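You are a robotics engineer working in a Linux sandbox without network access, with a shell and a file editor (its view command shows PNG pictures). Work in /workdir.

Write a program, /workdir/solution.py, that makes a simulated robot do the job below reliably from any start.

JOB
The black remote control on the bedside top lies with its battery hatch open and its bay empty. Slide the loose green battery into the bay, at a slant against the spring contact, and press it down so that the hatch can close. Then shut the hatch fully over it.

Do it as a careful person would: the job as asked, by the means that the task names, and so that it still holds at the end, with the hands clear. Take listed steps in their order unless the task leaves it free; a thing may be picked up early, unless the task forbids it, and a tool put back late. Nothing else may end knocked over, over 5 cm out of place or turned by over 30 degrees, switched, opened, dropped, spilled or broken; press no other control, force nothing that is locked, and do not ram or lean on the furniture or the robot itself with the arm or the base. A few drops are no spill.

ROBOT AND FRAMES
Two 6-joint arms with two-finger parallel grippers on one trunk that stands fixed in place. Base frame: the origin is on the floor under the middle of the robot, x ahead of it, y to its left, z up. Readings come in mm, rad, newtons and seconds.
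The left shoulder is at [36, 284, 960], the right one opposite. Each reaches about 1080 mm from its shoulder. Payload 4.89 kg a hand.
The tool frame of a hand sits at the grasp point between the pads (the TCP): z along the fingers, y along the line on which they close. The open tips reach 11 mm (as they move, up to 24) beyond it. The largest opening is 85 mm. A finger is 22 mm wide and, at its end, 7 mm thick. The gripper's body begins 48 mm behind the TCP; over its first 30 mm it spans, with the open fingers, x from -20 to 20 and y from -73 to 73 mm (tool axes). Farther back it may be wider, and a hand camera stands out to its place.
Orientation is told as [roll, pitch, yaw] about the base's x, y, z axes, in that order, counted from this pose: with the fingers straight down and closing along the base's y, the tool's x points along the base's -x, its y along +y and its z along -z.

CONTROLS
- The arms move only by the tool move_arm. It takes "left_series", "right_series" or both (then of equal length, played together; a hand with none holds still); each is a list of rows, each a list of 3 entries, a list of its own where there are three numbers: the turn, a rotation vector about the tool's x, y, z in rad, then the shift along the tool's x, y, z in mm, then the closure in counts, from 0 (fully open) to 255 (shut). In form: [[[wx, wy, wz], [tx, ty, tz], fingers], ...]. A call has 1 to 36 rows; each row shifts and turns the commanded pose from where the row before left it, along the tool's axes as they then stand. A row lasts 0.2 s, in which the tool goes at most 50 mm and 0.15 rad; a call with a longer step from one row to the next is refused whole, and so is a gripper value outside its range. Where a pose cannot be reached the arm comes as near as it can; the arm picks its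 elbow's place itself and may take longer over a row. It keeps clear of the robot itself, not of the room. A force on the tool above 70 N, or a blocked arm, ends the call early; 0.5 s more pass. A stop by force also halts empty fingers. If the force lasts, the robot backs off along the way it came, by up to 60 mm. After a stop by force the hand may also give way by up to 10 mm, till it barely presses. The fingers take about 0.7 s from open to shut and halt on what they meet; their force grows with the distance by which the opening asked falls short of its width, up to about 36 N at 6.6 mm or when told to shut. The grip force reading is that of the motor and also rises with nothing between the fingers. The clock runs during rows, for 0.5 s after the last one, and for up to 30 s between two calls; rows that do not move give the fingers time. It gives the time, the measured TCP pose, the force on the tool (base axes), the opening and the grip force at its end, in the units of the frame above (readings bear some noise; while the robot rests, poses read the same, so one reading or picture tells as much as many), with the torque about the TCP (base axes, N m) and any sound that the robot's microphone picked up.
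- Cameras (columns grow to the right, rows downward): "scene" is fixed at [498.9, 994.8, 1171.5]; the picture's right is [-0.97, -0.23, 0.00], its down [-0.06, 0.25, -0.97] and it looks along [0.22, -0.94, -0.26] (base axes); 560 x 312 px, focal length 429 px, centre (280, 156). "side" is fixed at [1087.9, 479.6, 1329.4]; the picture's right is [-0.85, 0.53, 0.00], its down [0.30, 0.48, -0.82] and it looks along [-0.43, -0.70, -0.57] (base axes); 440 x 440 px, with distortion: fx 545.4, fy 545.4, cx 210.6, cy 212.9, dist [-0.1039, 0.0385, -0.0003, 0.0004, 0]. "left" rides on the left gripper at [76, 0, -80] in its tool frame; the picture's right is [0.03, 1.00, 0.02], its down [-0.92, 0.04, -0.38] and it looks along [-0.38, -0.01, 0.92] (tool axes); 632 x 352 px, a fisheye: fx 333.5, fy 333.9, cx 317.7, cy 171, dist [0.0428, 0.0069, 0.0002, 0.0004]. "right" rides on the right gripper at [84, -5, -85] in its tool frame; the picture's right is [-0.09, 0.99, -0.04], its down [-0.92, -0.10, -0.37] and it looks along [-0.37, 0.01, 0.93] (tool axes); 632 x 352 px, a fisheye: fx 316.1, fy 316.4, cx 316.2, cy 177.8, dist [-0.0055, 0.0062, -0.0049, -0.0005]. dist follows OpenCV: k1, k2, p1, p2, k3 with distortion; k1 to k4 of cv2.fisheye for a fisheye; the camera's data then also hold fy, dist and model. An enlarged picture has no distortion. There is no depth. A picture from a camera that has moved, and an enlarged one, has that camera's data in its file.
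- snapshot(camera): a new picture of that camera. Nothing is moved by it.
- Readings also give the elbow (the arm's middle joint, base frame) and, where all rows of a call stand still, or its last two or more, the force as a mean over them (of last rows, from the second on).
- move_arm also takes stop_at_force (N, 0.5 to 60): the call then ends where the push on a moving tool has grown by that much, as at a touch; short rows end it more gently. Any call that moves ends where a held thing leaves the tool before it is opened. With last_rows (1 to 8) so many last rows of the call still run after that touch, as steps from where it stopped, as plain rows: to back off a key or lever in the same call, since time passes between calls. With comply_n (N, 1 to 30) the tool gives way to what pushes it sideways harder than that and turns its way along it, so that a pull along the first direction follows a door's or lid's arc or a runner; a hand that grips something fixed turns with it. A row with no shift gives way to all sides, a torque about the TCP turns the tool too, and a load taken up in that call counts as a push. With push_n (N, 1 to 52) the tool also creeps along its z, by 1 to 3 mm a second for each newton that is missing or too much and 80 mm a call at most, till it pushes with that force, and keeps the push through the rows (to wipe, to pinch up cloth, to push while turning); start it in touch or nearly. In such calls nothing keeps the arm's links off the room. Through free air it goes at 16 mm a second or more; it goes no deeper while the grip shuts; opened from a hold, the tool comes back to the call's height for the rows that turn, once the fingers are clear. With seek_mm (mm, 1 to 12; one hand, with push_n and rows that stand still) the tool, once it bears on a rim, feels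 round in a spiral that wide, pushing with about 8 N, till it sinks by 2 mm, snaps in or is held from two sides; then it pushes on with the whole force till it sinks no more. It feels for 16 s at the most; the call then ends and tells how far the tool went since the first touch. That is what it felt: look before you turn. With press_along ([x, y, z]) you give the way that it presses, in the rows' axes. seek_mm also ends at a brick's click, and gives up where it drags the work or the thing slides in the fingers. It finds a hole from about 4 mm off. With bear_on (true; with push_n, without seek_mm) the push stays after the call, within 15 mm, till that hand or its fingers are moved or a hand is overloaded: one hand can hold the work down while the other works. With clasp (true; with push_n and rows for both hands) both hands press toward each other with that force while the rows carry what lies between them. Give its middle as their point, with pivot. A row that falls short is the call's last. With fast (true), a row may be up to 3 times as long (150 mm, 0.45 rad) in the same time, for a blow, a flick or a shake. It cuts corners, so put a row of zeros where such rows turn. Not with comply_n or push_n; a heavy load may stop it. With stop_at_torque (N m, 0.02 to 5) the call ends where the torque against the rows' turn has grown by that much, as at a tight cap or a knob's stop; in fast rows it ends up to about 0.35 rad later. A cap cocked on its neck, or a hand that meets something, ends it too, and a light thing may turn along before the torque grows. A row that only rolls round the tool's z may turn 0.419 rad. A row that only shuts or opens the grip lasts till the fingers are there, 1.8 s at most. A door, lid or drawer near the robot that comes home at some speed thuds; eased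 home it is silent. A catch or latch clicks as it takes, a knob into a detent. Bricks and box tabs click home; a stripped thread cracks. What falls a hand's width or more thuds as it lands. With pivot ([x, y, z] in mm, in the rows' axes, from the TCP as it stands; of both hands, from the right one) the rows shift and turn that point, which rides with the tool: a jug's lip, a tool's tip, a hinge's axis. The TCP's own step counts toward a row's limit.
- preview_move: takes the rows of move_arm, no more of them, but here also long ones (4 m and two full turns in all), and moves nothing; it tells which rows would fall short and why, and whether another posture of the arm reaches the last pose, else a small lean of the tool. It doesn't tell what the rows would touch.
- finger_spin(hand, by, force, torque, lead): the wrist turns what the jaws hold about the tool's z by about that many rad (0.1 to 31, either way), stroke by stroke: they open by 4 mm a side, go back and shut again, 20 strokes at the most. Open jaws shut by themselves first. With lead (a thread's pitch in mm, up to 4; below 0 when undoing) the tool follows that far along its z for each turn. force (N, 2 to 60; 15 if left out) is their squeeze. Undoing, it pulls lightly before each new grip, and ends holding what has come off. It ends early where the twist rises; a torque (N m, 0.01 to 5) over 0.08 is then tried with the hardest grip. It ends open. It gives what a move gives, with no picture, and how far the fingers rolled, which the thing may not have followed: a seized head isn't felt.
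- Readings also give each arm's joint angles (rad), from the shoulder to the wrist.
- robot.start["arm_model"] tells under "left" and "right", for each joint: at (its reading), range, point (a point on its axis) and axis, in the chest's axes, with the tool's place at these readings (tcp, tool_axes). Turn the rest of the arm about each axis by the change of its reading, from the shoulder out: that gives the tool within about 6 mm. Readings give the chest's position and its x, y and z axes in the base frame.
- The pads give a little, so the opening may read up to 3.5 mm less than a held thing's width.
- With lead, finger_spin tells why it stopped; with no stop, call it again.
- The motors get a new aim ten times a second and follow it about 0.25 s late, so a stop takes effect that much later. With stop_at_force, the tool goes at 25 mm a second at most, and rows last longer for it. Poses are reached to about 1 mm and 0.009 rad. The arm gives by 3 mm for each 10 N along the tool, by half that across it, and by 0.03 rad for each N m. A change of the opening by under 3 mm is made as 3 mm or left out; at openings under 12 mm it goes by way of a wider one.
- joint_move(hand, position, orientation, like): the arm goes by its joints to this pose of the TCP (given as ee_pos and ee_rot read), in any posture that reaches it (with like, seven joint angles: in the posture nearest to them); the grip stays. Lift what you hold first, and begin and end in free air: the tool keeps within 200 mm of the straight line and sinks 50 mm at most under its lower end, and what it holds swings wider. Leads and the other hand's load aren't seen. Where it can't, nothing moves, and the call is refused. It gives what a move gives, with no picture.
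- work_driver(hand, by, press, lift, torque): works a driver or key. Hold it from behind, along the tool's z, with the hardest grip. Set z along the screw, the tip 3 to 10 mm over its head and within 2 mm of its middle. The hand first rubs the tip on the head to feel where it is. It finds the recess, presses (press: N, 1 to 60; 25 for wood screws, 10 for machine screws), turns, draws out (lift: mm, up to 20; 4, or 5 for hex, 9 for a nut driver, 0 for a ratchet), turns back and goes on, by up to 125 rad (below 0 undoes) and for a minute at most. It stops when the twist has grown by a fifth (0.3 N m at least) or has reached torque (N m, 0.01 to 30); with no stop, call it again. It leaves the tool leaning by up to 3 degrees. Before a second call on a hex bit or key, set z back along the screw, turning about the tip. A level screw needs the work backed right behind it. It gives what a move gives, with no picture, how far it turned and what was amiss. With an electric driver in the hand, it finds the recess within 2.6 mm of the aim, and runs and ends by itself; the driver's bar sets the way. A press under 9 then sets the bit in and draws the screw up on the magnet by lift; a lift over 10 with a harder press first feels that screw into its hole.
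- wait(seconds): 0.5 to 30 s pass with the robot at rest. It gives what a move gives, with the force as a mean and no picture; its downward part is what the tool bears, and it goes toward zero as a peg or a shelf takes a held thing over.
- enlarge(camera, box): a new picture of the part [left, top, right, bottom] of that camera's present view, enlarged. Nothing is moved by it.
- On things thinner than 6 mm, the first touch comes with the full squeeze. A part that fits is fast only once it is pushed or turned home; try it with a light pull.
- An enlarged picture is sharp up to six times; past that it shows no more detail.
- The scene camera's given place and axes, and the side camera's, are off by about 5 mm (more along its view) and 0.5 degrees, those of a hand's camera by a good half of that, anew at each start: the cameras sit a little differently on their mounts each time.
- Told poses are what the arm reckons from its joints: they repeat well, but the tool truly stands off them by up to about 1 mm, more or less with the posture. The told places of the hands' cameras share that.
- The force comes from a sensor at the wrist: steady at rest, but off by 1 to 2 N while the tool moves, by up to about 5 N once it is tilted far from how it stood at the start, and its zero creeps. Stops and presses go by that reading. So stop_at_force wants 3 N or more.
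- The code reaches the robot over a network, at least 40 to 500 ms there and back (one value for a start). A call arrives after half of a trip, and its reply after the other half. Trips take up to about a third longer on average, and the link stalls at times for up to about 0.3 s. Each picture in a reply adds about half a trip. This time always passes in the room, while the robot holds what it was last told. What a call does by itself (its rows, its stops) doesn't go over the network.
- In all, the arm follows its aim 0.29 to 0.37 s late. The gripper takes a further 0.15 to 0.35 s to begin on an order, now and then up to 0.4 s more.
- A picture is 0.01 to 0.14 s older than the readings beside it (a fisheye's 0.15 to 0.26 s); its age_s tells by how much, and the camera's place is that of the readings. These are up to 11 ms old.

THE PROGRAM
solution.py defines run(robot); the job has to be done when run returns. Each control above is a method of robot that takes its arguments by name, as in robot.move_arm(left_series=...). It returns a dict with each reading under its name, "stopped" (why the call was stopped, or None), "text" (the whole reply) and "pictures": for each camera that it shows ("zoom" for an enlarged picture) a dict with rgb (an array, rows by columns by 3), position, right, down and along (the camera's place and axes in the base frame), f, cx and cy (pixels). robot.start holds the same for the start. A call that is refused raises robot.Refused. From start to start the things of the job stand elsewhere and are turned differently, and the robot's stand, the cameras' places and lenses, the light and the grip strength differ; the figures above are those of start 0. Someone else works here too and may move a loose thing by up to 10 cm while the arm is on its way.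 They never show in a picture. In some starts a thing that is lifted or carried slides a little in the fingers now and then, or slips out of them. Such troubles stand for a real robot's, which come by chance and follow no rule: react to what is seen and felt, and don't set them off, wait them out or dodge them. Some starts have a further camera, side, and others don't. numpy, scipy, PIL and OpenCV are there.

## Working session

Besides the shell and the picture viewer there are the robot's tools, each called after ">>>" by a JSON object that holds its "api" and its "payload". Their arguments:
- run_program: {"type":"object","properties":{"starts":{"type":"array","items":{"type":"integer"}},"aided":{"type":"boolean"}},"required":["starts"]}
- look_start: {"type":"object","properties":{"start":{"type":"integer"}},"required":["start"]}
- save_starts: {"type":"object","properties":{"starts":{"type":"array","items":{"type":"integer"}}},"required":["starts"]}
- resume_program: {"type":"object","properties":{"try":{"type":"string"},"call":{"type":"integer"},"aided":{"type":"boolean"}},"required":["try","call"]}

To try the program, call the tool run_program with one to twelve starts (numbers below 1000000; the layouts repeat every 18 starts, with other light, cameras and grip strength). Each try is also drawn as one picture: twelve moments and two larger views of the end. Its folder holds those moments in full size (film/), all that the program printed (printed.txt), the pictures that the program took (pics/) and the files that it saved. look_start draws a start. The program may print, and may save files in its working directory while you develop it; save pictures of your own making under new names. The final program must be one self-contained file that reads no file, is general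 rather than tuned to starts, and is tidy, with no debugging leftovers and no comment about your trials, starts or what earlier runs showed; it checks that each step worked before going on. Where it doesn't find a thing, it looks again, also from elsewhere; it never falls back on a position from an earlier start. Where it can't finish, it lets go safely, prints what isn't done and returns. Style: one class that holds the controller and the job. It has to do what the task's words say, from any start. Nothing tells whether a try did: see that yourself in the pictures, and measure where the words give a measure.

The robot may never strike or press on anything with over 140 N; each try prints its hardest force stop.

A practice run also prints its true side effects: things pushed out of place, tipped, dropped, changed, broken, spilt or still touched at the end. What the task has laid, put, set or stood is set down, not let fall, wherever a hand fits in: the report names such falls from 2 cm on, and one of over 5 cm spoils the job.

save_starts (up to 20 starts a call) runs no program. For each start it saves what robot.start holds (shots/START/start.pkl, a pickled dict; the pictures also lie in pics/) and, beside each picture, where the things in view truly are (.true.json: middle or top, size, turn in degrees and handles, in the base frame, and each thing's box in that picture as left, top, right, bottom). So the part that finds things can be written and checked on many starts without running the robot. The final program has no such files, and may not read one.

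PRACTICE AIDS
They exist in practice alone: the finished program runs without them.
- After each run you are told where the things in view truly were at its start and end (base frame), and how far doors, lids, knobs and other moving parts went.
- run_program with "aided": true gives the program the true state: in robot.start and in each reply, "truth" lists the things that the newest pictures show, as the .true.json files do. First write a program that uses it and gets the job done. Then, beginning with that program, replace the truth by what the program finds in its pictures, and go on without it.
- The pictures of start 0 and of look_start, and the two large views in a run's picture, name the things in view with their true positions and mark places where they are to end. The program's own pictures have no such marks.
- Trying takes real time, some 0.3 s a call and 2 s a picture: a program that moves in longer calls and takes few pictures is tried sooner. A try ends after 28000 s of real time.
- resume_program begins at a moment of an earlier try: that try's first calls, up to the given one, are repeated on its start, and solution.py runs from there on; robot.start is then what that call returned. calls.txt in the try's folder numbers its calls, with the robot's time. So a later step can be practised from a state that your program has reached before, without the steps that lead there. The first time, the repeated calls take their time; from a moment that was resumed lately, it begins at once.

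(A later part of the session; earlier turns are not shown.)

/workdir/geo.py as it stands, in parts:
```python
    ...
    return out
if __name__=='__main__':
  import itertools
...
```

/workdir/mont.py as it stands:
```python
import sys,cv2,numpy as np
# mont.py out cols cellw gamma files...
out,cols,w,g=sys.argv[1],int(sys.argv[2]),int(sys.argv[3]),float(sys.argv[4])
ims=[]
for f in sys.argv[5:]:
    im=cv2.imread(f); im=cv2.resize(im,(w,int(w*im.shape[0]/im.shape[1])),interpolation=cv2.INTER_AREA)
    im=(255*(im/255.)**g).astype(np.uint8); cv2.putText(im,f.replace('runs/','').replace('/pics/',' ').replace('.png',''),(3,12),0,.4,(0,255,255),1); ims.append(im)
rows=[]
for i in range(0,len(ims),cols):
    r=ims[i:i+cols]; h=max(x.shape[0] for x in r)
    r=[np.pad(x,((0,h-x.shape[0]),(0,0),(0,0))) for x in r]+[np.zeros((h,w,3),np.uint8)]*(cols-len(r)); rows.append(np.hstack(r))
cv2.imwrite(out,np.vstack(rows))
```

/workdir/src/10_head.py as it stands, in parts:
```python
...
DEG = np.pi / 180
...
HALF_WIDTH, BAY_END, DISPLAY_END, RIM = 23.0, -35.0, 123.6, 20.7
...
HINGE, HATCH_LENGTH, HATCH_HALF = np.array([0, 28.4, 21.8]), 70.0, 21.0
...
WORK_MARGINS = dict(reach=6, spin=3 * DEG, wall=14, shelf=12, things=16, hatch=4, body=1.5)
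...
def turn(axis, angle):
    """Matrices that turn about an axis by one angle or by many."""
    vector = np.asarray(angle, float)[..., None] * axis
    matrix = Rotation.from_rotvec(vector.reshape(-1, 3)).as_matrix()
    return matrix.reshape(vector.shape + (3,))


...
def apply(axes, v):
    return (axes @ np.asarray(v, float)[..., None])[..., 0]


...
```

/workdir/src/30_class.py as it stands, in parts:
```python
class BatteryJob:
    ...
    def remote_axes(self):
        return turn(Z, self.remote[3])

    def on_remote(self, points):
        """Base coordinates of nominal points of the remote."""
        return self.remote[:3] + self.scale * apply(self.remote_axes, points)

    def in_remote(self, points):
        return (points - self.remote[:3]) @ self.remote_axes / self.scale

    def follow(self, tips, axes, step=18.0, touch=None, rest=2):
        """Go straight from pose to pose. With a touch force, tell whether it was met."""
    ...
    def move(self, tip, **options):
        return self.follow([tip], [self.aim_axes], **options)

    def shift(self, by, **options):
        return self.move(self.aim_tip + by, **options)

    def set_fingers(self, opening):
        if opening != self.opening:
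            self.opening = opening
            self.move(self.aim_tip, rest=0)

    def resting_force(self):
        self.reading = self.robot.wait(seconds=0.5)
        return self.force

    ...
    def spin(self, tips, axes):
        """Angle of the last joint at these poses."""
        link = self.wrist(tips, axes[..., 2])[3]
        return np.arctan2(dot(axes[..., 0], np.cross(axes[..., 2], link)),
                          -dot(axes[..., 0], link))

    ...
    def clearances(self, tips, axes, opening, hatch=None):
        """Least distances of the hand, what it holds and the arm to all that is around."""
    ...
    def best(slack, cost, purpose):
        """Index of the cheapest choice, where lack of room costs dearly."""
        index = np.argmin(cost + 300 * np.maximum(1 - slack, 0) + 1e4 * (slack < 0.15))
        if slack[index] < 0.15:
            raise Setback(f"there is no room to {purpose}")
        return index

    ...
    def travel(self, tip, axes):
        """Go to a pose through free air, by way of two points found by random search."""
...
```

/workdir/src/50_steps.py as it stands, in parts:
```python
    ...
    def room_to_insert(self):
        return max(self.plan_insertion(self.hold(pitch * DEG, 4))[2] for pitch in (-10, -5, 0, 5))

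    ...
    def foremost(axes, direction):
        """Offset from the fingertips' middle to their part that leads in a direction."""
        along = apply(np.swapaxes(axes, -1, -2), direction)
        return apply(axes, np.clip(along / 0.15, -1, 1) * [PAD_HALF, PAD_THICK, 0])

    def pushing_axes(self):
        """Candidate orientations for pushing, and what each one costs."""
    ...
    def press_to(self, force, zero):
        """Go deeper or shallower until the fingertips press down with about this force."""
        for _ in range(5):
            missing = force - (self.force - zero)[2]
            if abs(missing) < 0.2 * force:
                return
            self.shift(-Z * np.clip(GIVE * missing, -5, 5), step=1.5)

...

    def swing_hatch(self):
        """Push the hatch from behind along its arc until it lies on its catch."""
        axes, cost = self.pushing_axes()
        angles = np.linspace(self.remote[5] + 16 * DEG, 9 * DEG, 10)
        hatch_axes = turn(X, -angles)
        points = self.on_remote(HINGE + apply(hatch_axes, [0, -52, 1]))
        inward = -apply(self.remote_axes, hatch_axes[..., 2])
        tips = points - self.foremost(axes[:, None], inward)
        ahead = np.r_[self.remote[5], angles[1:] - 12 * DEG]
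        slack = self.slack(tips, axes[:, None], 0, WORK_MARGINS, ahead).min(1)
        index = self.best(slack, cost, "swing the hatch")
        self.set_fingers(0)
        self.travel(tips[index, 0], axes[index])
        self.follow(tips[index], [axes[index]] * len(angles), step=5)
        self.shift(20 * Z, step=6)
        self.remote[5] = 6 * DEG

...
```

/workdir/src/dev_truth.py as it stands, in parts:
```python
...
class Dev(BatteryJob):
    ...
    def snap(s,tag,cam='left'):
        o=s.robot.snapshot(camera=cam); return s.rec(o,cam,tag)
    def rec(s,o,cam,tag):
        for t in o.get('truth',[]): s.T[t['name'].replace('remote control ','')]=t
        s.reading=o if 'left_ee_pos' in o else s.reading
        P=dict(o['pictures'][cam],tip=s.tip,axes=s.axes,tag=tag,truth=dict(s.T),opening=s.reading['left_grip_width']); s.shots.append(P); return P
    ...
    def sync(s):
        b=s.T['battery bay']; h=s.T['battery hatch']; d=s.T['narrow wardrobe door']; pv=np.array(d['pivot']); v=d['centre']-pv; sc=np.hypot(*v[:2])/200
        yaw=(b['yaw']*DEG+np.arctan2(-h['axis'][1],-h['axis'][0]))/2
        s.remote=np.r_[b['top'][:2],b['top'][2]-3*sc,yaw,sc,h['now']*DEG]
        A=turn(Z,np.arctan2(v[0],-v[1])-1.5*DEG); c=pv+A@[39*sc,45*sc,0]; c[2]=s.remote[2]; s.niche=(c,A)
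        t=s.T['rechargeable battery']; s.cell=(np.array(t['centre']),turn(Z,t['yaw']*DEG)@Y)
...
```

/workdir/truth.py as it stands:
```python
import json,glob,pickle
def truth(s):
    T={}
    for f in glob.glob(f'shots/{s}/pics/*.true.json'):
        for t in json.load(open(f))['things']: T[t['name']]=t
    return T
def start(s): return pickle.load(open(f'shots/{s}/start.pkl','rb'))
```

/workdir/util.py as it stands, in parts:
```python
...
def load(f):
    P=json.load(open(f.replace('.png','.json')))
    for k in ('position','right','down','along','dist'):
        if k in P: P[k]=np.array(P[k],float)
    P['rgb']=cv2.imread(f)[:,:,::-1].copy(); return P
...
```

```bash
cd /workdir && ls runs && cat runs/011_start3/printed.txt && tail -40 runs/011_start3/calls.txt | cut -c1-200 && cat runs/011_start0/printed.txt && grep -n "" runs/011_start0/calls.txt | tail -45 | cut -c1-160; nproc; free -g
```

```text
002_start1
003_start1
004_start1
005_start1
006_start1
007_start1
008_start1
009_start1
010_start1
011_start0
011_start3
room 2.10 ['medicine box']
held [-19.6   0.   -6.6] [-19.8  -0.5  -6.6]
held [-19.6   0.   -6.6] [-18.3   0.5  -6.2]
inserted t 93.4 cell [ 0.8 -2.2 16.5] 16 remote [941.   -5.  698.1] 7 hatch 110.0 z [  0.3 -55.9 -82.9] x [ -0.2 -82.9  55.9]
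   press [ -2.8 -18.4  27. ] [-1.9  1.8  9.6]
   press [ -3.2 -17.3  26.2] [-1.   0.2 10.7]
   press [ -3.2 -15.6  13.6] [ 0.4 -0.1  8.4]
pressed t 123.6 cell [ 0.   0.  10.3] 6 remote [943.   -4.  698.1] 8 hatch 110.0 z [ 49.9   3.2 -86.6] x [-80.3 -35.9 -47.6]
swung t 140.3 cell [ 0.   0.  10.3] 6 remote [943.   -5.  698.1] 8 hatch 10.1 z [ 19.7 -28.3 -93.9] x [-71.3 -69.8   6.1]
latched t 181.0 cell [ 0.   0.  10.3] 6 remote [939.   -3.  698.1] 8 hatch 3.5 z [ 19.7 -28.6 -93.8] x [-71.2 -69.9   6.3]
click False
63 110.3 s move_arm
64 112.0 s move_arm
65 113.6 s move_arm
66 115.2 s move_arm
67 117.3 s move_arm
68 119.3 s move_arm
69 120.9 s move_arm
70 123.6 s move_arm
71 123.8 s snapshot
72 127.1 s move_arm
73 127.3 s snapshot
74 127.7 s enlarge
75 131.5 s move_arm
76 138.3 s move_arm
77 140.3 s move_arm
78 140.6 s snapshot
79 143.8 s move_arm
80 144.0 s snapshot
81 144.3 s enlarge
82 147.6 s move_arm
83 151.4 s move_arm
84 153.2 s move_arm
85 155.1 s move_arm
86 156.9 s move_arm
87 158.7 s move_arm
88 160.6 s move_arm
89 162.4 s move_arm
90 164.2 s move_arm
91 166.0 s move_arm
92 167.9 s move_arm
93 169.7 s move_arm
94 171.5 s move_arm
95 173.4 s move_arm
96 175.2 s move_arm
97 177.0 s move_arm
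98 181.0 s move_arm
99 181.2 s snapshot
100 184.5 s move_arm
101 184.7 s snapshot
102 185.1 s enlarge
room 0.70 ['water bottle', 'remote control']
   press [  1.2 111.3  20.4] [-0.4 -0.1  4.3]
drawn t 71.5 cell [-183.5  116.8    6.8] 0 remote [ 941.  -123.   713.8] -22 hatch 110.0 z [ 44.7 -46.  -76.7] x [-79.3  19.2 -57.8]
room 1.38
held [-18.1  -0.   -4.3] [-18.7   0.   -4.3]
held [-18.1  -0.   -4.3] [-18.   -0.   -4.6]
inserted t 137.2 cell [ 2.4 -1.  16.2] 16 remote [ 942.  -122.   713.8] -22 hatch 110.0 z [ 53.8 -49.7 -68.1] x [  4.8 -78.9  61.3]
   press [  2.5 -17.9  26.1] [1.2 0.4 9.7]
   press [  2.7 -17.   25.7] [-0.7 -0.4 11.8]
   press [  2.4 -15.1  14.6] [1.1 0.2 9.9]
pressed t 179.0 cell [ 2.1 -0.2  9.6] 0 remote [ 943.  -120.   713.8] -22 hatch 110.0 z [ 50.5 -50.5 -70. ] x [-15.1 -85.   50.5]
swung t 202.1 cell [1.8 0.6 9.6] 0 remote [ 924.  -199.   713.8] -20 hatch 106.0 z [ 52.  -38.8 -76.1] x [-49.6  58.8 -63.9]
SETBACK there is no room to press the hatch ['run', 'job', 'latch_hatch', 'best']
52:52 99.2 s move_arm
53:53 103.3 s move_arm
54:54 105.0 s move_arm
55:55 106.7 s move_arm
56:56 109.0 s move_arm
57:57 109.4 s snapshot
58:58 110.0 s enlarge
59:59 119.2 s move_arm
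60:60 121.7 s move_arm
61:61 122.1 s snapshot
62:62 122.7 s enlarge
63:63 128.3 s move_arm
64:64 130.0 s move_arm
65:65 133.1 s move_arm
66:66 134.7 s move_arm
67:67 137.2 s move_arm
68:68 137.6 s snapshot
69:69 138.3 s enlarge
70:70 144.7 s move_arm
71:71 145.3 s snapshot
72:72 145.9 s enlarge
73:73 148.2 s move_arm
74:74 154.8 s move_arm
75:75 158.7 s move_arm
76:76 160.2 s wait
77:77 162.4 s move_arm
78:78 164.2 s move_arm
79:79 166.0 s move_arm
80:80 167.8 s move_arm
81:81 169.7 s move_arm
82:82 171.9 s move_arm
83:83 174.0 s move_arm
84:84 175.9 s move_arm
85:85 179.0 s move_arm
86:86 179.4 s snapshot
87:87 186.7 s move_arm
88:88 187.1 s snapshot
89:89 187.6 s enlarge
90:90 192.4 s move_arm
91:91 199.8 s move_arm
92:92 202.1 s move_arm
93:93 202.6 s snapshot
94:94 210.3 s move_arm
95:95 210.7 s snapshot
96:96 211.3 s enlarge
2
               total        used        free      shared  buff/cache   available
Mem:               3           0           3           0           0           3
Swap:              0           0           0
```

```bash
cd /workdir && ls runs/011_start0 runs/011_start0/pics runs/011_start3/pics && python -c "
import pickle
S=pickle.load(open('runs/011_start3/shots.pkl','rb'))
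import json
T=S[-1]['truth']
for k,v in T.items(): print(k,json.dumps(v)[:420])
"
```

```text
runs/011_start0:
calls.txt
film
film.png
pics
printed.txt
shots.pkl
solution.py

runs/011_start0/pics:
000_left.json
000_left.png
000_right.json
000_right.png
000_scene.json
000_scene.png
000_side.json
000_side.png
001_zoom.json
001_zoom.png
002_zoom.json
002_zoom.png
004_left.json
004_left.png
007_left.json
007_left.png
010_left.json
010_left.png
012_left.json
012_left.png
015_left.json
015_left.png
017_left.json
017_left.png
020_left.json
020_left.png
022_left.json
022_left.png
025_left.json
025_left.png
026_scene.json
026_scene.png
028_left.json
028_left.png
029_zoom.json
029_zoom.png
032_left.json
032_left.png
033_zoom.json
033_zoom.png
046_left.json
046_left.png
047_zoom.json
047_zoom.png
049_left.json
049_left.png
050_zoom.json
050_zoom.png
052_left.json
052_left.png
056_left.json
056_left.png
057_zoom.json
057_zoom.png
060_left.json
060_left.png
061_zoom.json
061_zoom.png
063_left.json
063_left.png
064_zoom.json
064_zoom.png
072_left.json
072_left.png
073_zoom.json
073_zoom.png
077_left.json
077_left.png
078_zoom.json
078_zoom.png
086_left.json
086_left.png
087_zoom.json
087_zoom.png
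090_left.json
090_left.png
091_zoom.json
091_zoom.png
108_left.json
108_left.png
111_left.json
111_left.png
112_zoom.json
112_zoom.png
117_left.json
117_left.png
119_left.json
119_left.png
121_zoom.json
121_zoom.png

runs/011_start3/pics:
000_left.json
000_left.png
000_right.json
000_right.png
000_scene.json
000_scene.png
000_side.json
000_side.png
001_zoom.json
001_zoom.png
002_zoom.json
002_zoom.png
004_left.json
004_left.png
007_left.json
007_left.png
010_left.json
010_left.png
012_left.json
012_left.png
015_left.json
015_left.png
017_left.json
017_left.png
020_left.json
020_left.png
022_left.json
022_left.png
025_left.json
025_left.png
026_scene.json
026_scene.png
028_left.json
028_left.png
029_zoom.json
029_zoom.png
032_left.json
032_left.png
033_zoom.json
033_zoom.png
038_left.json
038_left.png
039_zoom.json
039_zoom.png
042_left.json
042_left.png
043_zoom.json
043_zoom.png
045_left.json
045_left.png
046_zoom.json
046_zoom.png
053_left.json
053_left.png
055_zoom.json
055_zoom.png
059_left.json
059_left.png
060_zoom.json
060_zoom.png
068_left.json
068_left.png
069_zoom.json
069_zoom.png
072_left.json
072_left.png
073_zoom.json
073_zoom.png
090_left.json
090_left.png
092_left.json
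092_left.png
093_zoom.json
093_zoom.png
099_left.json
099_left.png
101_left.json
101_left.png
102_zoom.json
102_zoom.png
124_left.json
124_left.png
126_left.json
126_left.png
127_zoom.json
127_zoom.png
rechargeable battery {"name": "rechargeable battery", "centre": [939.0, -3.0, 708.0], "size": [14.0, 48.0, 13.0], "yaw": 8.0, "tilt": 6, "foot_top_z": [701.0, 715.0]}
battery bay {"name": "remote control battery bay", "top": [939.0, -3.0, 701.0], "size": [18.0, 56.0], "yaw": 8.0}
battery hatch {"name": "remote control battery hatch", "centre": [939.0, -10.0, 721.0], "handles": [[944.0, -41.0, 723.0]], "moves": "turns", "axis": [-0.99, -0.14, 0.0], "pivot": [935.0, 24.0, 720.0], "now": 3.5, "shut_open": [0.0, 110.0]}
narrow wardrobe door {"name": "narrow wardrobe door", "centre": [723.0, -413.0, 1169.0], "handles": [[676.0, -544.0, 1154.0]], "moves": "turns", "axis": [0.0, 0.0, -1.0], "pivot": [739.0, -221.0, 9.0], "now": 0.0, "shut_open": [0.0, 88.0]}
power key {"name": "remote control power key", "centre": [929.0, 69.0, 721.0], "moves": "slides", "axis": [0.0, 0.0, -1.0], "now": -0.0, "shut_open": [0.0, 2.0]}
minus key {"name": "remote control minus key", "centre": [921.0, 43.0, 721.0], "moves": "slides", "axis": [0.0, 0.0, -1.0], "now": -0.0, "shut_open": [0.0, 2.0]}
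plus key {"name": "remote control plus key", "centre": [942.0, 46.0, 721.0], "moves": "slides", "axis": [0.0, 0.0, -1.0], "now": -0.0, "shut_open": [0.0, 2.0]}
remote control {"name": "remote control", "centre": [933.0, 39.0, 708.0], "size": [44.0, 153.0, 20.0], "yaw": 8.0, "tilt": 0, "foot_top_z": [698.0, 719.0]}
right bedside drawer {"name": "right bedside drawer", "centre": [909.0, -34.0, 587.0], "handles": [[757.0, -17.0, 609.0]], "moves": "slides", "axis": [-0.99, 0.11, 0.0], "now": 0.0, "shut_open": [0.0, 270.0]}
spring contact {"name": "remote control spring contact", "centre": [935.0, 22.0, 709.0], "moves": "slides", "axis": [-0.14, 0.99, 0.0], "now": 0.9, "shut_open": [0.0, 3.0]}
medicine box {"name": "medicine box", "centre": [1091.0, -109.0, 748.0], "size": [67.0, 27.0, 100.0], "yaw": -142.0, "tilt": 0, "foot_top_z": [698.0, 798.0]}
right bedside door {"name": "right bedside door", "centre": [788.0, -20.0, 323.0], "handles": [[757.0, -17.0, 474.0]], "moves": "turns", "axis": [0.0, 0.0, 1.0], "pivot": [764.0, -188.0, 9.0], "now": 0.0, "shut_open": [0.0, 88.0]}
```

```bash
cd /workdir && python mont.py pics/m.png 3 560 0.6 runs/011_start3/pics/{093,102,127}_zoom.png runs/011_start0/pics/{112_zoom,117_left,121_zoom}.png
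```

```text
(no output)
```

View /workdir/pics/m.png

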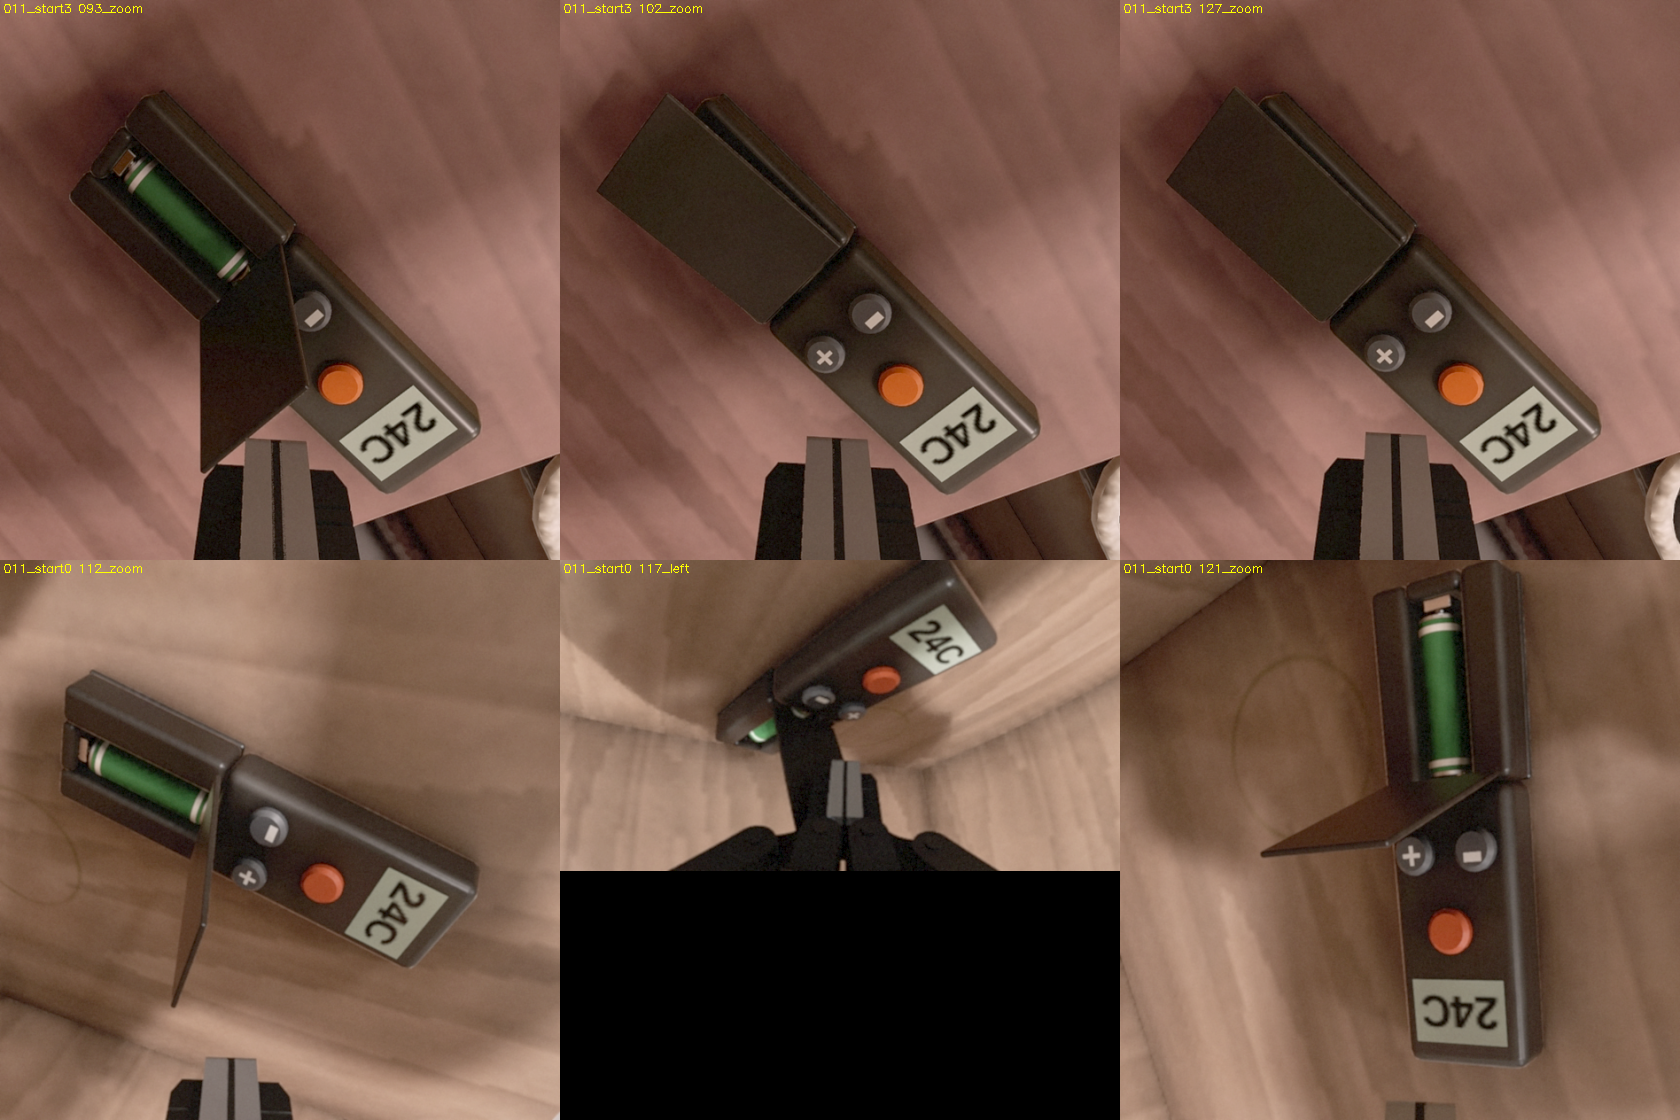

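```bash
cd /workdir && cat > src/x1.py <<'EOF'
class X1(Dev):
    def log(s,tag,zero):
        o=s.robot.snapshot(camera='left'); f=s.force; s.rec(o,'left',tag); s.sync()
        print(tag,'tip',s.in_remote(s.tip+s.foremost(s.axes,-Z)),'F',(f-zero)@s.remote_axes,'hatch %.1f'%(s.remote[5]/DEG),'rem',s.remote[:2],s.clicked)
    def job(s):
        s.opening=0
        s.snap('a','scene'); s.snap('a'); s.sync(); print('scale',s.scale)
        self=s
        axes, cost = self.pushing_axes()
        tips = self.on_remote([0, BAY_END + 4, RIM + 2]) - self.foremost(axes, -Z)
        margins = {name: m for name, m in WORK_MARGINS.items() if name not in ("body", "hatch")}
        slack = self.slack(tips[:, None] + np.outer([22, 0], Z), axes[:, None], 0, margins).min(1)
        index = self.best(slack, cost, "press the hatch")
        self.travel(tips[index] + 22 * Z, axes[index])
        zero = self.force
        self.clicked = False
        if self.shift(-26 * Z, step=2, touch=4):
            for _ in range(16):
                s.log('p',zero)
                if self.clicked or np.linalg.norm(self.force - zero) > 58:
                    break
                drift = (self.force - zero) * [1, 1, 0]
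                self.shift(0.25 * drift - 3 * Z, step=1.5)
        self.shift((tips[index][2] + 22 - self.aim_tip[2]) * Z, step=5); s.log('end',zero)
def run(robot): X1(robot).job()
EOF
cat src/10_head.py src/30_class.py src/50_steps.py src/dev_truth.py src/x1.py > solution.py
```

```text
(no output)
```

>>> {"api": "resume_program", "payload": {"try": "011_start3", "call": 81, "aided": true}}

```text
start 3: the program crashed; ended at 182 s after 32 calls; force stops 1, the hardest at 74 N; side effects: remote hatch is still touched; picture: runs/012_start3/film.png
truly, at the start (base frame, mm): rechargeable battery middle [845.0, 122.0, 705.0], turned -106.0 degrees; remote control battery bay top [941.0, -6.0, 701.0], turned 7.0 degrees; remote control battery hatch middle [937.0, 32.0, 751.0], turned to 110.0 degrees (shut 0.0, open 110.0); narrow wardrobe door middle [723.0, -413.0, 1169.0], turned to 0.0 degrees (shut 0.0, open 88.0)
truly, at the end (base frame, mm): rechargeable battery middle [948.0, -7.0, 708.0], turned 8.0 degrees; remote control battery bay top [947.0, -7.0, 701.0], turned 8.0 degrees; remote control battery hatch middle [948.0, -14.0, 719.0], turned to -0.0 degrees (shut 0.0, open 110.0); remote control spring contact middle [944.0, 18.0, 709.0], slid to 0.9 (shut 0.0, open 3.0); remote control minus key middle [930.0, 39.0, 721.0], slid to -0.0 (shut 0.0, open 2.0); remote control plus key middle [951.0, 42.0, 721.0], slid to -0.0 (shut 0.0, open 2.0); remote control middle [941.0, 35.0, 708.0], turned 8.0 degrees; remote control power key middle [937.0, 65.0, 721.0], slid to -0.0 (shut 0.0, open 2.0); medicine box middle [1091.0, -109.0, 748.0], turned -142.0 degrees; right bedside drawer middle [909.0, -34.0, 587.0], slid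 to 0.0 (shut 0.0, open 270.0); narrow wardrobe door middle [723.0, -413.0, 1169.0], turned to 0.0 degrees (shut 0.0, open 88.0)
truly, parts that move: remote control battery hatch turns from 0 (shut) to 110 (open) degrees: 110 at the start, -0 to 110 on the way, -0 at the end; narrow wardrobe door turns from 0 (shut) to 88 (open) degrees: 0 at the start, 0 to 0 on the way, 0 at the end; remote control power key slides from 0 (shut) to 2 (open) mm: -0 at the start, -0 to -0 on the way, -0 at the end; remote control minus key slides from 0 (shut) to 2 (open) mm: -0 at the start, -0 to -0 on the way, -0 at the end; remote control plus key slides from 0 (shut) to 2 (open) mm: -0 at the start, -0 to -0 on the way, -0 at the end; right bedside drawer slides from 0 (shut) to 270 (open) mm: 0 at the start, 0 to 0 on the way, 0 at the end; right bedside door turns from 0 (shut) to 88 (open) degrees: 0 at the start, 0 to 0 on the way, 0 at the end; remote control spring contact slides from 0 (shut) to 3 (open) mm: 0.9 at the start, 0.9 to 0.9 on the way, 0.9 at the end
scale 0.9633275663033837
p tip [  0.4 -31.4  24.9] F [0.  0.  1.1] hatch 3.5 rem [943.  -5.] False
p tip [  0.7 -31.6  24.3] F [-1.1  0.3  4.5] hatch 3.4 rem [943.  -5.] False
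p tip [  0.8 -31.6  23.8] F [-1.7  0.8  6.8] hatch 3.3 rem [943.  -5.] False
p tip [  0.  -31.8  23.4] F [-0.4  0.5 11.1] hatch 3.2 rem [944.  -5.] False
p tip [  0.2 -32.3  23.3] F [-1.5  1.  13.7] hatch 3.1 rem [944.  -5.] False
p tip [  0.4 -32.3  23. ] F [-0.9  0.  18.5] hatch 3.0 rem [944.  -5.] False
p tip [  0.6 -32.7  21.2] F [ 0.1  0.3 23.2] hatch 2.8 rem [944.  -5.] False
p tip [ -0.  -32.1  21.1] F [-3.1  0.8 25.3] hatch 2.8 rem [945.  -6.] False
p tip [  0.3 -32.2  20.8] F [-1.1  0.3 29.9] hatch 2.7 rem [945.  -6.] False
p tip [  0.6 -32.1  20.5] F [-1.3 -0.2 34. ] hatch 2.5 rem [945.  -6.] False
p tip [  0.6 -32.5  20.2] F [-0.5  0.1 38.6] hatch 2.4 rem [945.  -6.] False
p tip [  0.8 -32.8  20.1] F [-1.3  0.5 41.3] hatch 2.4 rem [945.  -6.] False
p tip [ -0.2 -33.2  20.1] F [-2.  -0.2 45.5] hatch 2.2 rem [946.  -6.] False
p tip [ -0.2 -33.7  19.9] F [-0.7  0.5 49.9] hatch 2.1 rem [946.  -6.] False
Traceback (most recent call last):
  File "solution.py", line 691, in run
    def run(robot): X1(robot).job()
                    ~~~~~~~~~~~~~^^
  File "solution.py", line 689, in job
    self.shift(0.25 * drift - 3 * Z, step=1.5)
    ~~~~~~~~~~^^^^^^^^^^^^^^^^^^^^^^^^^^^^^^^^
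  File "solution.py", line 181, in shift
    return self.move(self.aim_tip + by, **options)
           ~~~~~~~~~^^^^^^^^^^^^^^^^^^^^^^^^^^^^^^
  File "solution.py", line 178, in move
    return self.follow([tip], [self.aim_axes], **options)
           ~~~~~~~~~~~^^^^^^^^^^^^^^^^^^^^^^^^^^^^^^^^^^^
  File "solution.py", line 173, in follow
    raise Setback(stopped)
<run_path>.Setback: stopped in row 3 (left hand): the force on the tool passed its limit at 74 N (the readings are from after the stop); the commanded pose is now the measured one
```

```bash
cd /workdir
cat > src/x1.py <<'EOF'
np.set_printoptions(precision=2)
class X1(Dev):
    def log(s,tag,zero):
        f=s.force; o=s.robot.snapshot(camera='left'); s.rec(o,'left',tag); s.sync()
        print(tag,'tip',s.in_remote(s.tip).round(1),'F',(f-zero)@s.remote_axes,'hatch %.1f'%(s.remote[5]/DEG),'rem',s.remote[:2])
    def job(s):
        s.opening=0
        s.snap('a','scene'); s.snap('a'); s.sync(); print('scale',s.scale,[n for n,t in s.T.items() if 'foot_top_z' in t])
        self=s
        axes, cost = self.pushing_axes()
        angles = np.linspace(self.remote[5] + 12 * DEG, self.remote[5] - 12 * DEG, 7)
        hatch_axes = turn(X, -angles)
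        points = self.on_remote(HINGE + apply(hatch_axes, [0, -66, 1]))
        inward = -apply(self.remote_axes, hatch_axes[..., 2])
        tips = points - self.foremost(axes[:, None], inward)
        ahead = np.r_[self.remote[5], angles[1:] - 22 * DEG]
        slack = self.slack(tips, axes[:, None], 0, WORK_MARGINS, ahead).min(1)
        index = self.best(slack, cost, "swing the hatch")
        self.travel(tips[index, 0], axes[index])
        zero=s.resting_force()
        for t in tips[index,1:]:
            s.move(t,step=2); s.log('s',zero)
        s.move(tips[index,0])
        # table friction
        axes, cost = self.pushing_axes()
        tips = self.on_remote([0, DISPLAY_END - 12, RIM]) - self.foremost(axes, -Z)
        margins = {name: m for name, m in WORK_MARGINS.items() if name != "body"}
        slack = self.slack(tips[:, None] + [14 * Z, 0 * Z], axes[:, None], 0, margins).min(1)
        index = self.best(slack, cost, "draw the remote nearer")
        self.travel(tips[index] + 14 * Z, axes[index])
        zero = self.resting_force()
        self.shift(-20 * Z, step=1.5, touch=3); self.resting_force(); self.press_to(10, zero)
        for i in range(5):
            s.shift(2.5*s.remote_axes[:,1],step=1); s.log('d',zero)
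        s.shift(20*Z)
def run(robot): X1(robot).job()
EOF
cat src/10_head.py src/30_class.py src/50_steps.py src/dev_truth.py src/x1.py > solution.py
```

```text
(no output)
```

>>> {"api": "resume_program", "payload": {"try": "011_start0", "call": 89, "aided": true}}

```text
start 0: the program ran to its end; ended at 241 s after 34 calls; force stops 0; side effects: none; picture: runs/013_start0/film.png
truly, at the start (base frame, mm): rechargeable battery middle [806.0, 65.0, 721.0], turned -146.0 degrees; remote control battery bay top [927.0, -158.0, 717.0], turned -22.0 degrees; remote control battery hatch middle [943.0, -119.0, 772.0], turned to 110.0 degrees (shut 0.0, open 110.0); lid middle [787.0, -94.0, 906.0], turned -26.0 degrees; narrow wardrobe door middle [657.0, -507.0, 1201.0], turned to 0.0 degrees (shut 0.0, open 88.0); water bottle middle [787.0, -94.0, 812.0], turned -26.0 degrees; remote control power key middle [957.0, -83.0, 738.0], slid to -0.0 (shut 0.0, open 2.0); remote control minus key middle [936.0, -104.0, 738.0], slid to -0.0 (shut 0.0, open 2.0)
truly, at the end (base frame, mm): rechargeable battery middle [947.0, -116.0, 724.0], turned -20.0 degrees; remote control battery bay top [945.0, -115.0, 717.0], turned -20.0 degrees; remote control battery hatch middle [958.0, -80.0, 773.0], turned to 103.9 degrees (shut 0.0, open 110.0); remote control power key middle [973.0, -39.0, 738.0], slid to -0.0 (shut 0.0, open 2.0); remote control minus key middle [952.0, -61.0, 738.0], slid to -0.0 (shut 0.0, open 2.0); remote control plus key middle [974.0, -69.0, 738.0], slid to -0.0 (shut 0.0, open 2.0); remote control middle [961.0, -71.0, 725.0], turned -20.0 degrees; remote control spring contact middle [954.0, -89.0, 726.0],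 slid to 1.2 (shut 0.0, open 3.0); water bottle middle [787.0, -94.0, 812.0], turned -26.0 degrees; right bedside drawer middle [864.0, -87.0, 598.0], slid to 0.0 (shut 0.0, open 299.0); lid middle [787.0, -94.0, 906.0], turned -26.0 degrees; narrow wardrobe door middle [657.0, -507.0, 1201.0], turned to 0.0 degrees (shut 0.0, open 88.0)
truly, parts that move: remote control battery hatch turns from 0 (shut) to 110 (open) degrees: 110 at the start, 103.8 to 110 on the way, 103.9 at the end; narrow wardrobe door turns from 0 (shut) to 88 (open) degrees: 0 at the start, 0 to 0 on the way, 0 at the end; remote control power key slides from 0 (shut) to 2 (open) mm: -0 at the start, -0 to -0 on the way, -0 at the end; remote control minus key slides from 0 (shut) to 2 (open) mm: -0 at the start, -0 to -0 on the way, -0 at the end; remote control plus key slides from 0 (shut) to 2 (open) mm: -0 at the start, -0 to -0 on the way, -0 at the end; right bedside drawer slides from 0 (shut) to 299 (open) mm: 0 at the start, 0 to 0 on the way, 0 at the end; right bedside door turns from 0 (shut) to 88 (open) degrees: 0 at the start, 0 to 0 on the way, 0 at the end; remote control spring contact slides from 0 (shut) to 3 (open) mm: 1.2 at the start, 1.2 to 1.2 on the way, 1.2 at the end
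scale 1.064248561192356 ['rechargeable battery', 'remote control', 'lid', 'water bottle']
s tip [-6.2 69.5 75.9] F [ 0.2  0.3 -1.1] hatch 110.0 rem [ 943. -120.]
s tip [-6.6 64.6 77.9] F [-0.35  0.61 -1.3 ] hatch 110.0 rem [ 943. -120.]
s tip [-6.9 62.5 79.4] F [-0.61  0.72 -0.7 ] hatch 108.4 rem [ 943. -122.]
s tip [-5.8 59.4 80.9] F [-0.32  0.84 -1.  ] hatch 106.6 rem [ 942. -123.]
s tip [-6.4 56.6 82.3] F [-0.05  0.41 -0.4 ] hatch 105.0 rem [ 942. -125.]
s tip [-6.1 55.5 83.1] F [ 0.01  0.85 -0.4 ] hatch 103.8 rem [ 941. -128.]
   press [  0.02 111.28  20.35] [0.82 0.94 8.8 ]
d tip [  9.4 109.8  25.6] F [-0.02 -1.39  8.8 ] hatch 103.8 rem [ 942. -126.]
d tip [  8.9 109.6  25.7] F [-0.34 -1.4   8.7 ] hatch 103.8 rem [ 943. -124.]
d tip [  8.9 109.3  25.6] F [ 1.06 -1.42  8.4 ] hatch 103.9 rem [ 944. -121.]
d tip [  8.9 109.4  25.8] F [ 0.33 -1.48  8.2 ] hatch 103.9 rem [ 945. -119.]
d tip [  9.5 109.6  25.5] F [ 0.62 -1.69  8.4 ] hatch 103.9 rem [ 945. -117.]
```

```bash
cd /workdir
python - <<'EOF'
import re
s=open('src/50_steps.py').read()
new='''    def plan_fold(self):
        """Poses that turn the pinched hatch forward, the width pinched and the angle left."""
        inward = np.array([-Z, -X, Y]).T
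        grips = [(turn(X, -tilt) @ inward, 0, 2 * HATCH_HALF * self.scale)
                 for tilt in np.arange(0, 91, 5) * DEG]
        grips += [(turn(Z, -tilt) @ turn(Y, side * 90 * DEG) @ inward, -9, 2)
                  for tilt in np.arange(10, 81, 5) * DEG for side in (-1, 1)]
        angles = np.linspace(self.remote[5], 45 * DEG, 14)
        hatch_axes = self.remote_axes @ turn(X, -angles)
        choices = []
        for local, sideways, width in grips:
            axes = hatch_axes @ local
            tips = (self.on_remote(HINGE) + self.scale * apply(hatch_axes, [sideways, -57, 0])
                    + 9 * axes[..., 2])
            slack = np.minimum.accumulate(np.minimum(
                self.slack(tips, axes, width + 16, WORK_MARGINS, angles),
                self.slack(tips - 36 * axes[..., 2], axes, width + 16, WORK_MARGINS, angles)))
            swivel = np.abs(np.diff(self.spin(tips, axes))).cumsum()
            for last in range(3, len(angles)):
                cost = (angles[last] + 0.25 * swivel[last - 1]) / DEG + 20 * (width < 5)
                choices.append((slack[last] / 1.3, cost, tips[:last + 1], axes[:last + 1], width,
                                angles[last]))
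        slack, cost = np.array([choice[:2] for choice in choices]).T
        return choices[self.best(slack, cost, "take hold of the hatch")][2:]

    def fold_hatch(self):
        """Pinch the upright hatch and turn it forward: a push would slide the remote away."""
        tips, axes, width, angle = self.plan_fold()
        self.set_fingers(width + 16)
        self.travel(tips[0] - 36 * axes[0, :, 2], axes[0])
        self.move(tips[0], step=6)
        self.set_fingers(max(width - 5, 0))
        self.follow(tips, axes, step=8)
        self.remote[5] = angle
        self.set_fingers(width + 16)
        self.shift(-36 * self.aim_axes[:, 2], step=6)

    def swing_hatch(self):'''
s=s.replace("    def swing_hatch(self):",new)
open('src/50_steps.py','w').write(s)
EOF
cat > off.py <<'EOF'
import sys,time
from truth import *
exec(''.join(open('src/'+f).read() for f in ('10_head.py','30_class.py','50_steps.py','dev_truth.py')))
class R: pass
def make(n):
    r=R(); r.start=start(n); j=Dev(r); j.T={k.replace('remote control ',''):v for k,v in truth(n).items()}; j.sync(); return j
if __name__=='__main__':
  for n in range(20):
    j=make(n); room=j.room_to_insert()
    if room<1: j.remote[:3]+=38*j.remote_axes[:,1]
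    out=[]
    for k in range(3):
        if j.remote[5]<66*DEG: break
        tips,axes,w,a=j.plan_fold(); ang=np.linspace(j.remote[5],a,len(tips))
        c=j.clearances(tips,axes,w+16,ang); sp=j.spin(tips,axes)/DEG
        out.append('w%d to %d z0 %s spin %d..%d %s'%(w,a/DEG,(axes[0,:,2]@j.remote_axes*100).astype(int),sp[0],sp[-1],{k:int(v.min()) for k,v in c.items() if k in('wall','shelf','things','reach','top')})); j.remote[5]=a
    print(n,'%.1f'%room,' | '.join(out))
EOF
python off.py
```

```text
Traceback (most recent call last):
  File "/workdir/off.py", line 14, in <module>
    tips,axes,w,a=j.plan_fold(); ang=np.linspace(j.remote[5],a,len(tips))
                  ~~~~~~~~~~~^^
  File "<string>", line 577, in plan_fold
  File "<string>", line 271, in best
Setback: there is no room to take hold of the hatch
```

```bash
cd /workdir && cat > t1.py <<'EOF'
from off import *
for n in map(int,sys.argv[1:]):
    j=self=make(n); room=j.room_to_insert()
    if room<1: j.remote[:3]+=38*j.remote_axes[:,1]
    inward = np.array([-Z, -X, Y]).T
    grips = [(turn(X, -tilt) @ inward, 0, 2 * HATCH_HALF * self.scale) for tilt in np.arange(0, 91, 15) * DEG]
    grips += [(turn(Z, -tilt) @ turn(Y, side * 90 * DEG) @ inward, -9, 2) for side in (-1, 1) for tilt in np.arange(20, 81, 20) * DEG ]
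    angles = np.linspace(self.remote[5], 45 * DEG, 7)
    hatch_axes = self.remote_axes @ turn(X, -angles)
    for local, sideways, width in grips:
        axes = hatch_axes @ local
        tips = (self.on_remote(HINGE) + self.scale * apply(hatch_axes, [sideways, -57, 0]) + 9 * axes[..., 2])
        o=[]
        for b in (0,25):
            c=j.clearances(tips-b*axes[...,2],axes,width+16,angles); N=[k for k in WORK_MARGINS]; S=np.array([c[k]/WORK_MARGINS[k] for k in N])
            o.append(' '.join('%s%5.1f'%(N[i][:2],v) for i,v in zip(S.argmin(0),S.min(0))))
        print(n,int(width),(axes[0,:,2]@j.remote_axes*100).astype(int),' | '.join(o))
EOF
python t1.py 0
```

```text
0 44 [  0 -34 -93] re-16.3 re-17.2 re-18.4 re-20.1 re-22.1 re-24.5 re-27.1 | re-16.7 re-17.6 re-18.9 re-20.7 re-22.9 re-25.4 re-28.2
0 44 [  0 -57 -81] re-16.1 re-16.3 re-17.0 re-18.2 re-19.8 re-21.8 re-24.1 | re-16.4 re-16.6 re-17.4 re-18.7 re-20.4 re-22.5 re-25.0
0 44 [  0 -76 -64] re-16.6 re-16.1 re-16.2 re-16.8 re-18.0 re-19.5 re-21.4 | re-17.0 re-16.4 re-16.5 re-17.1 re-18.3 re-20.0 re-22.0
0 44 [  0 -90 -42] re-18.4 re-16.7 re-16.0 re-16.1 re-16.6 re-17.6 re-19.1 | re-19.1 re-17.2 re-16.4 re-16.3 re-16.9 re-18.0 re-19.5
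0 44 [  0 -98 -17] re-24.3 re-19.0 re-16.9 re-16.1 re-15.9 re-16.4 re-17.3 | re-25.3 re-19.8 re-17.4 re-16.4 re-16.2 re-16.6 re-17.5
0 44 [  0 -99   8] re-39.8 re-27.3 re-19.9 re-17.1 re-16.1 re-15.8 re-16.2 | re-40.0 re-28.2 re-20.7 re-17.6 re-16.4 re-16.0 re-16.3
0 44 [  0 -93  34] re-50.3 re-43.8 re-31.5 re-21.3 re-17.6 re-16.2 re-15.8 | re-50.5 re-43.8 re-32.2 re-22.3 re-18.1 re-16.5 re-15.9
0 2 [ 34 -32 -88] sp -1.3 sp -1.4 re -2.6 re -4.4 re -6.5 re -8.8 re-11.3 | sp -1.5 sp -1.5 sp -1.5 re -3.4 re -5.6 re -8.2 re-10.8
0 2 [ 64 -26 -71] sp  1.3 sp -0.3 sp -1.7 th -1.8 th -2.1 th -1.5 re -2.3 | sp  1.1 sp -0.4 sp -1.7 th -1.9 th -2.4 th -1.6 wa -0.9
0 2 [ 86 -17 -46] ha  1.9 th  0.4 sp -1.5 th -2.9 th -4.4 th -3.4 th -2.5 | th  1.7 th  0.5 sp -1.5 th -2.9 th -4.5 th -3.6 th -2.9
0 2 [ 98  -5 -16] th  0.9 th -0.1 sp -1.3 th -2.1 th -3.0 th -3.9 th -4.4 | th  0.6 th -0.0 sp -1.3 th -1.9 th -2.8 th -3.5 th -3.6
0 2 [ 34 -32 -88] re -0.4 re -1.3 re -2.6 re -4.4 re -6.5 re -8.8 re-11.3 | re  0.9 re -0.0 re -1.5 re -3.4 re -5.6 re -8.2 re-10.8
0 2 [ 64 -26 -71] ha  1.9 th  1.1 th -0.4 th -1.8 th -2.1 th -3.0 th -3.2 | ha  2.0 th  1.4 th -0.4 th -1.9 th -2.6 th -2.9 th -2.3
0 2 [ 86 -17 -46] th  1.1 th  0.4 th -1.4 th -2.9 th -4.4 th -3.4 th -2.5 | th  1.5 th  0.5 th -1.2 th -2.9 th -4.5 th -3.6 th -2.3
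0 2 [ 98  -5 -16] th  0.3 th -0.1 th -1.1 th -2.1 th -3.0 th -3.9 th -4.4 | th  0.2 th -0.0 th -1.0 th -1.9 th -2.8 th -3.5 th -3.6
```

```bash
cd /workdir && cat > t1.py <<'EOF'
from off import *
for n in range(20):
    j=self=make(n); room=j.room_to_insert(); r0=j.remote.copy(); line=''
    for draw in (0,38):
      j.remote=r0.copy(); j.remote[:3]+=draw*j.remote_axes[:,1]
      inward = np.array([-Z, -X, Y]).T
      grips = [(turn(X, -tilt) @ inward, 0, 2 * HATCH_HALF * self.scale) for tilt in np.arange(0, 91, 5) * DEG]
      grips += [(turn(Z, -tilt) @ turn(Y, side * 90 * DEG) @ inward, -12, 2) for side in (-1, 1) for tilt in np.arange(10, 81, 5) * DEG ]
      angles = np.r_[np.linspace(self.remote[5], 88 * DEG, 4),np.array([80,70,60,50])*DEG]
      hatch_axes = self.remote_axes @ turn(X, -angles); res=[]
      for local, sideways, width in grips:
        axes = hatch_axes @ local
        tips = (self.on_remote(HINGE) + self.scale * apply(hatch_axes, [sideways, -57, 0]) + 7 * axes[..., 2])
        res.append(np.minimum.accumulate(np.min([j.slack(tips-b*axes[...,2],axes,width+16,WORK_MARGINS,angles) for b in (0,25)],0)))
      res=np.array(res)
      line+=' | B '+str(res[:19].max(0)[[3,5,7]])+' A '+str(res[19:].max(0)[[2,3,4,5,6,7]])
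    print(n,'%.1f'%room,line)
EOF
python t1.py
```

```text
0 0.7  | B [-16.7 -17.5 -19.1] A [-0.5 -0.9 -1.5 -1.5 -2.1 -2.6] | B [-16.7 -17.5 -19.2] A [ 1.  -0.  -1.1 -1.7 -1.7 -2.1]
1 1.9  | B [2.  2.  1.8] A [1.9 1.9 1.9 1.9 1.9 1.9] | B [2. 2. 2.] A [1.9 1.9 1.9 1.9 1.9 1.9]
2 1.1  | B [ 1.9  1.9 -0.6] A [1.9 1.9 1.7 1.  0.4 0.1] | B [ 1.9  1.9 -0.4] A [1.9 1.9 1.9 1.9 1.9 1.9]
3 2.1  | B [ 1.9  1.9 -0.4] A [1.9 1.9 1.9 1.9 1.9 1.9] | B [1.9 1.9 1.9] A [1.9 1.9 1.9 1.9 1.9 1.9]
4 2.1  | B [ 1.9  1.1 -1.3] A [1.9 1.9 1.9 1.9 1.9 1.9] | B [ 1.9  1.4 -0.8] A [1.9 1.9 1.9 1.9 1.9 1.9]
5 1.9  | B [2.  2.  0.9] A [1.9 1.9 1.9 1.9 1.9 1.9] | B [2.  2.  0.3] A [1.9 1.9 1.9 1.9 1.9 1.9]
6 1.0  | B [-13.5 -14.3 -15.8] A [ 0.6 -0.4 -1.5 -1.7 -2.7 -3.4] | B [-13.6 -14.3 -15.6] A [ 1.9  1.7  0.4 -1.  -1.9 -2.3]
7 2.2  | B [1.9 1.9 1.8] A [ 1.9  1.9  1.9  1.8  0.3 -1.5] | B [1.9 1.9 1.9] A [1.9 1.9 1.9 1.9 1.9 1.9]
8 2.0  | B [1.9 1.9 0.4] A [1.9 1.9 1.9 1.9 1.9 1.9] | B [1.9 1.9 1.9] A [1.9 1.9 1.9 1.9 1.9 1.9]
9 2.0  | B [ 1.9  1.9 -3.1] A [1.9 1.9 1.9 1.9 1.9 1.9] | B [ 1.9  1.9 -0.5] A [1.9 1.9 1.9 1.9 1.9 1.9]
10 2.0  | B [-5.  -6.1 -8.5] A [1.9 1.9 1.9 1.9 1.9 1.9] | B [-5.2 -6.2 -8.2] A [1.9 1.9 1.9 1.9 1.9 1.9]
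11 2.1  | B [ 0.9 -1.7 -3.4] A [1.9 1.9 1.9 1.9 1.9 1.9] | B [ 1.  -1.3 -3.4] A [1.9 1.9 1.9 1.9 1.9 1.9]
12 2.2  | B [1.9 1.9 0.8] A [1.9 1.9 1.9 1.9 1.9 1.9] | B [1.9 1.9 1.9] A [1.9 1.9 1.9 1.9 1.9 1.9]
13 2.2  | B [2. 2. 2.] A [1.9 1.9 1.9 1.9 1.9 1.9] | B [2. 2. 2.] A [1.9 1.9 1.9 1.9 1.9 1.9]
14 2.0  | B [2. 2. 2.] A [1.9 1.9 1.9 1.9 1.9 1.9] | B [2. 2. 2.] A [1.9 1.9 1.9 1.9 1.9 1.9]
15 1.3  | B [-3.3 -4.6 -7.2] A [1.9 1.9 1.9 1.9 1.9 0.2] | B [-2.4 -3.5 -6.4] A [1.9 1.9 1.9 1.9 1.9 1.9]
16 1.5  | B [ 1.9  1.9 -2. ] A [1.9 1.9 1.9 1.9 1.9 1.9] | B [ 1.9  1.9 -0.7] A [1.9 1.9 1.9 1.9 1.9 1.9]
17 2.0  | B [ 1.9 -0.1 -4.5] A [1.9 1.9 1.9 1.9 1.9 1.9] | B [ 1.9  0.4 -2.9] A [1.9 1.9 1.9 1.9 1.9 1.9]
18 0.7  | B [-16.7 -17.6 -19.2] A [-0.5 -0.9 -1.6 -1.6 -2.1 -2.6] | B [-16.8 -17.6 -19.2] A [ 1.  -0.  -1.1 -1.7 -1.7 -2.1]
19 1.9  | B [2.  2.  1.8] A [1.9 1.9 1.9 1.9 1.9 1.9] | B [2. 2. 2.] A [1.9 1.9 1.9 1.9 1.9 1.9]
```

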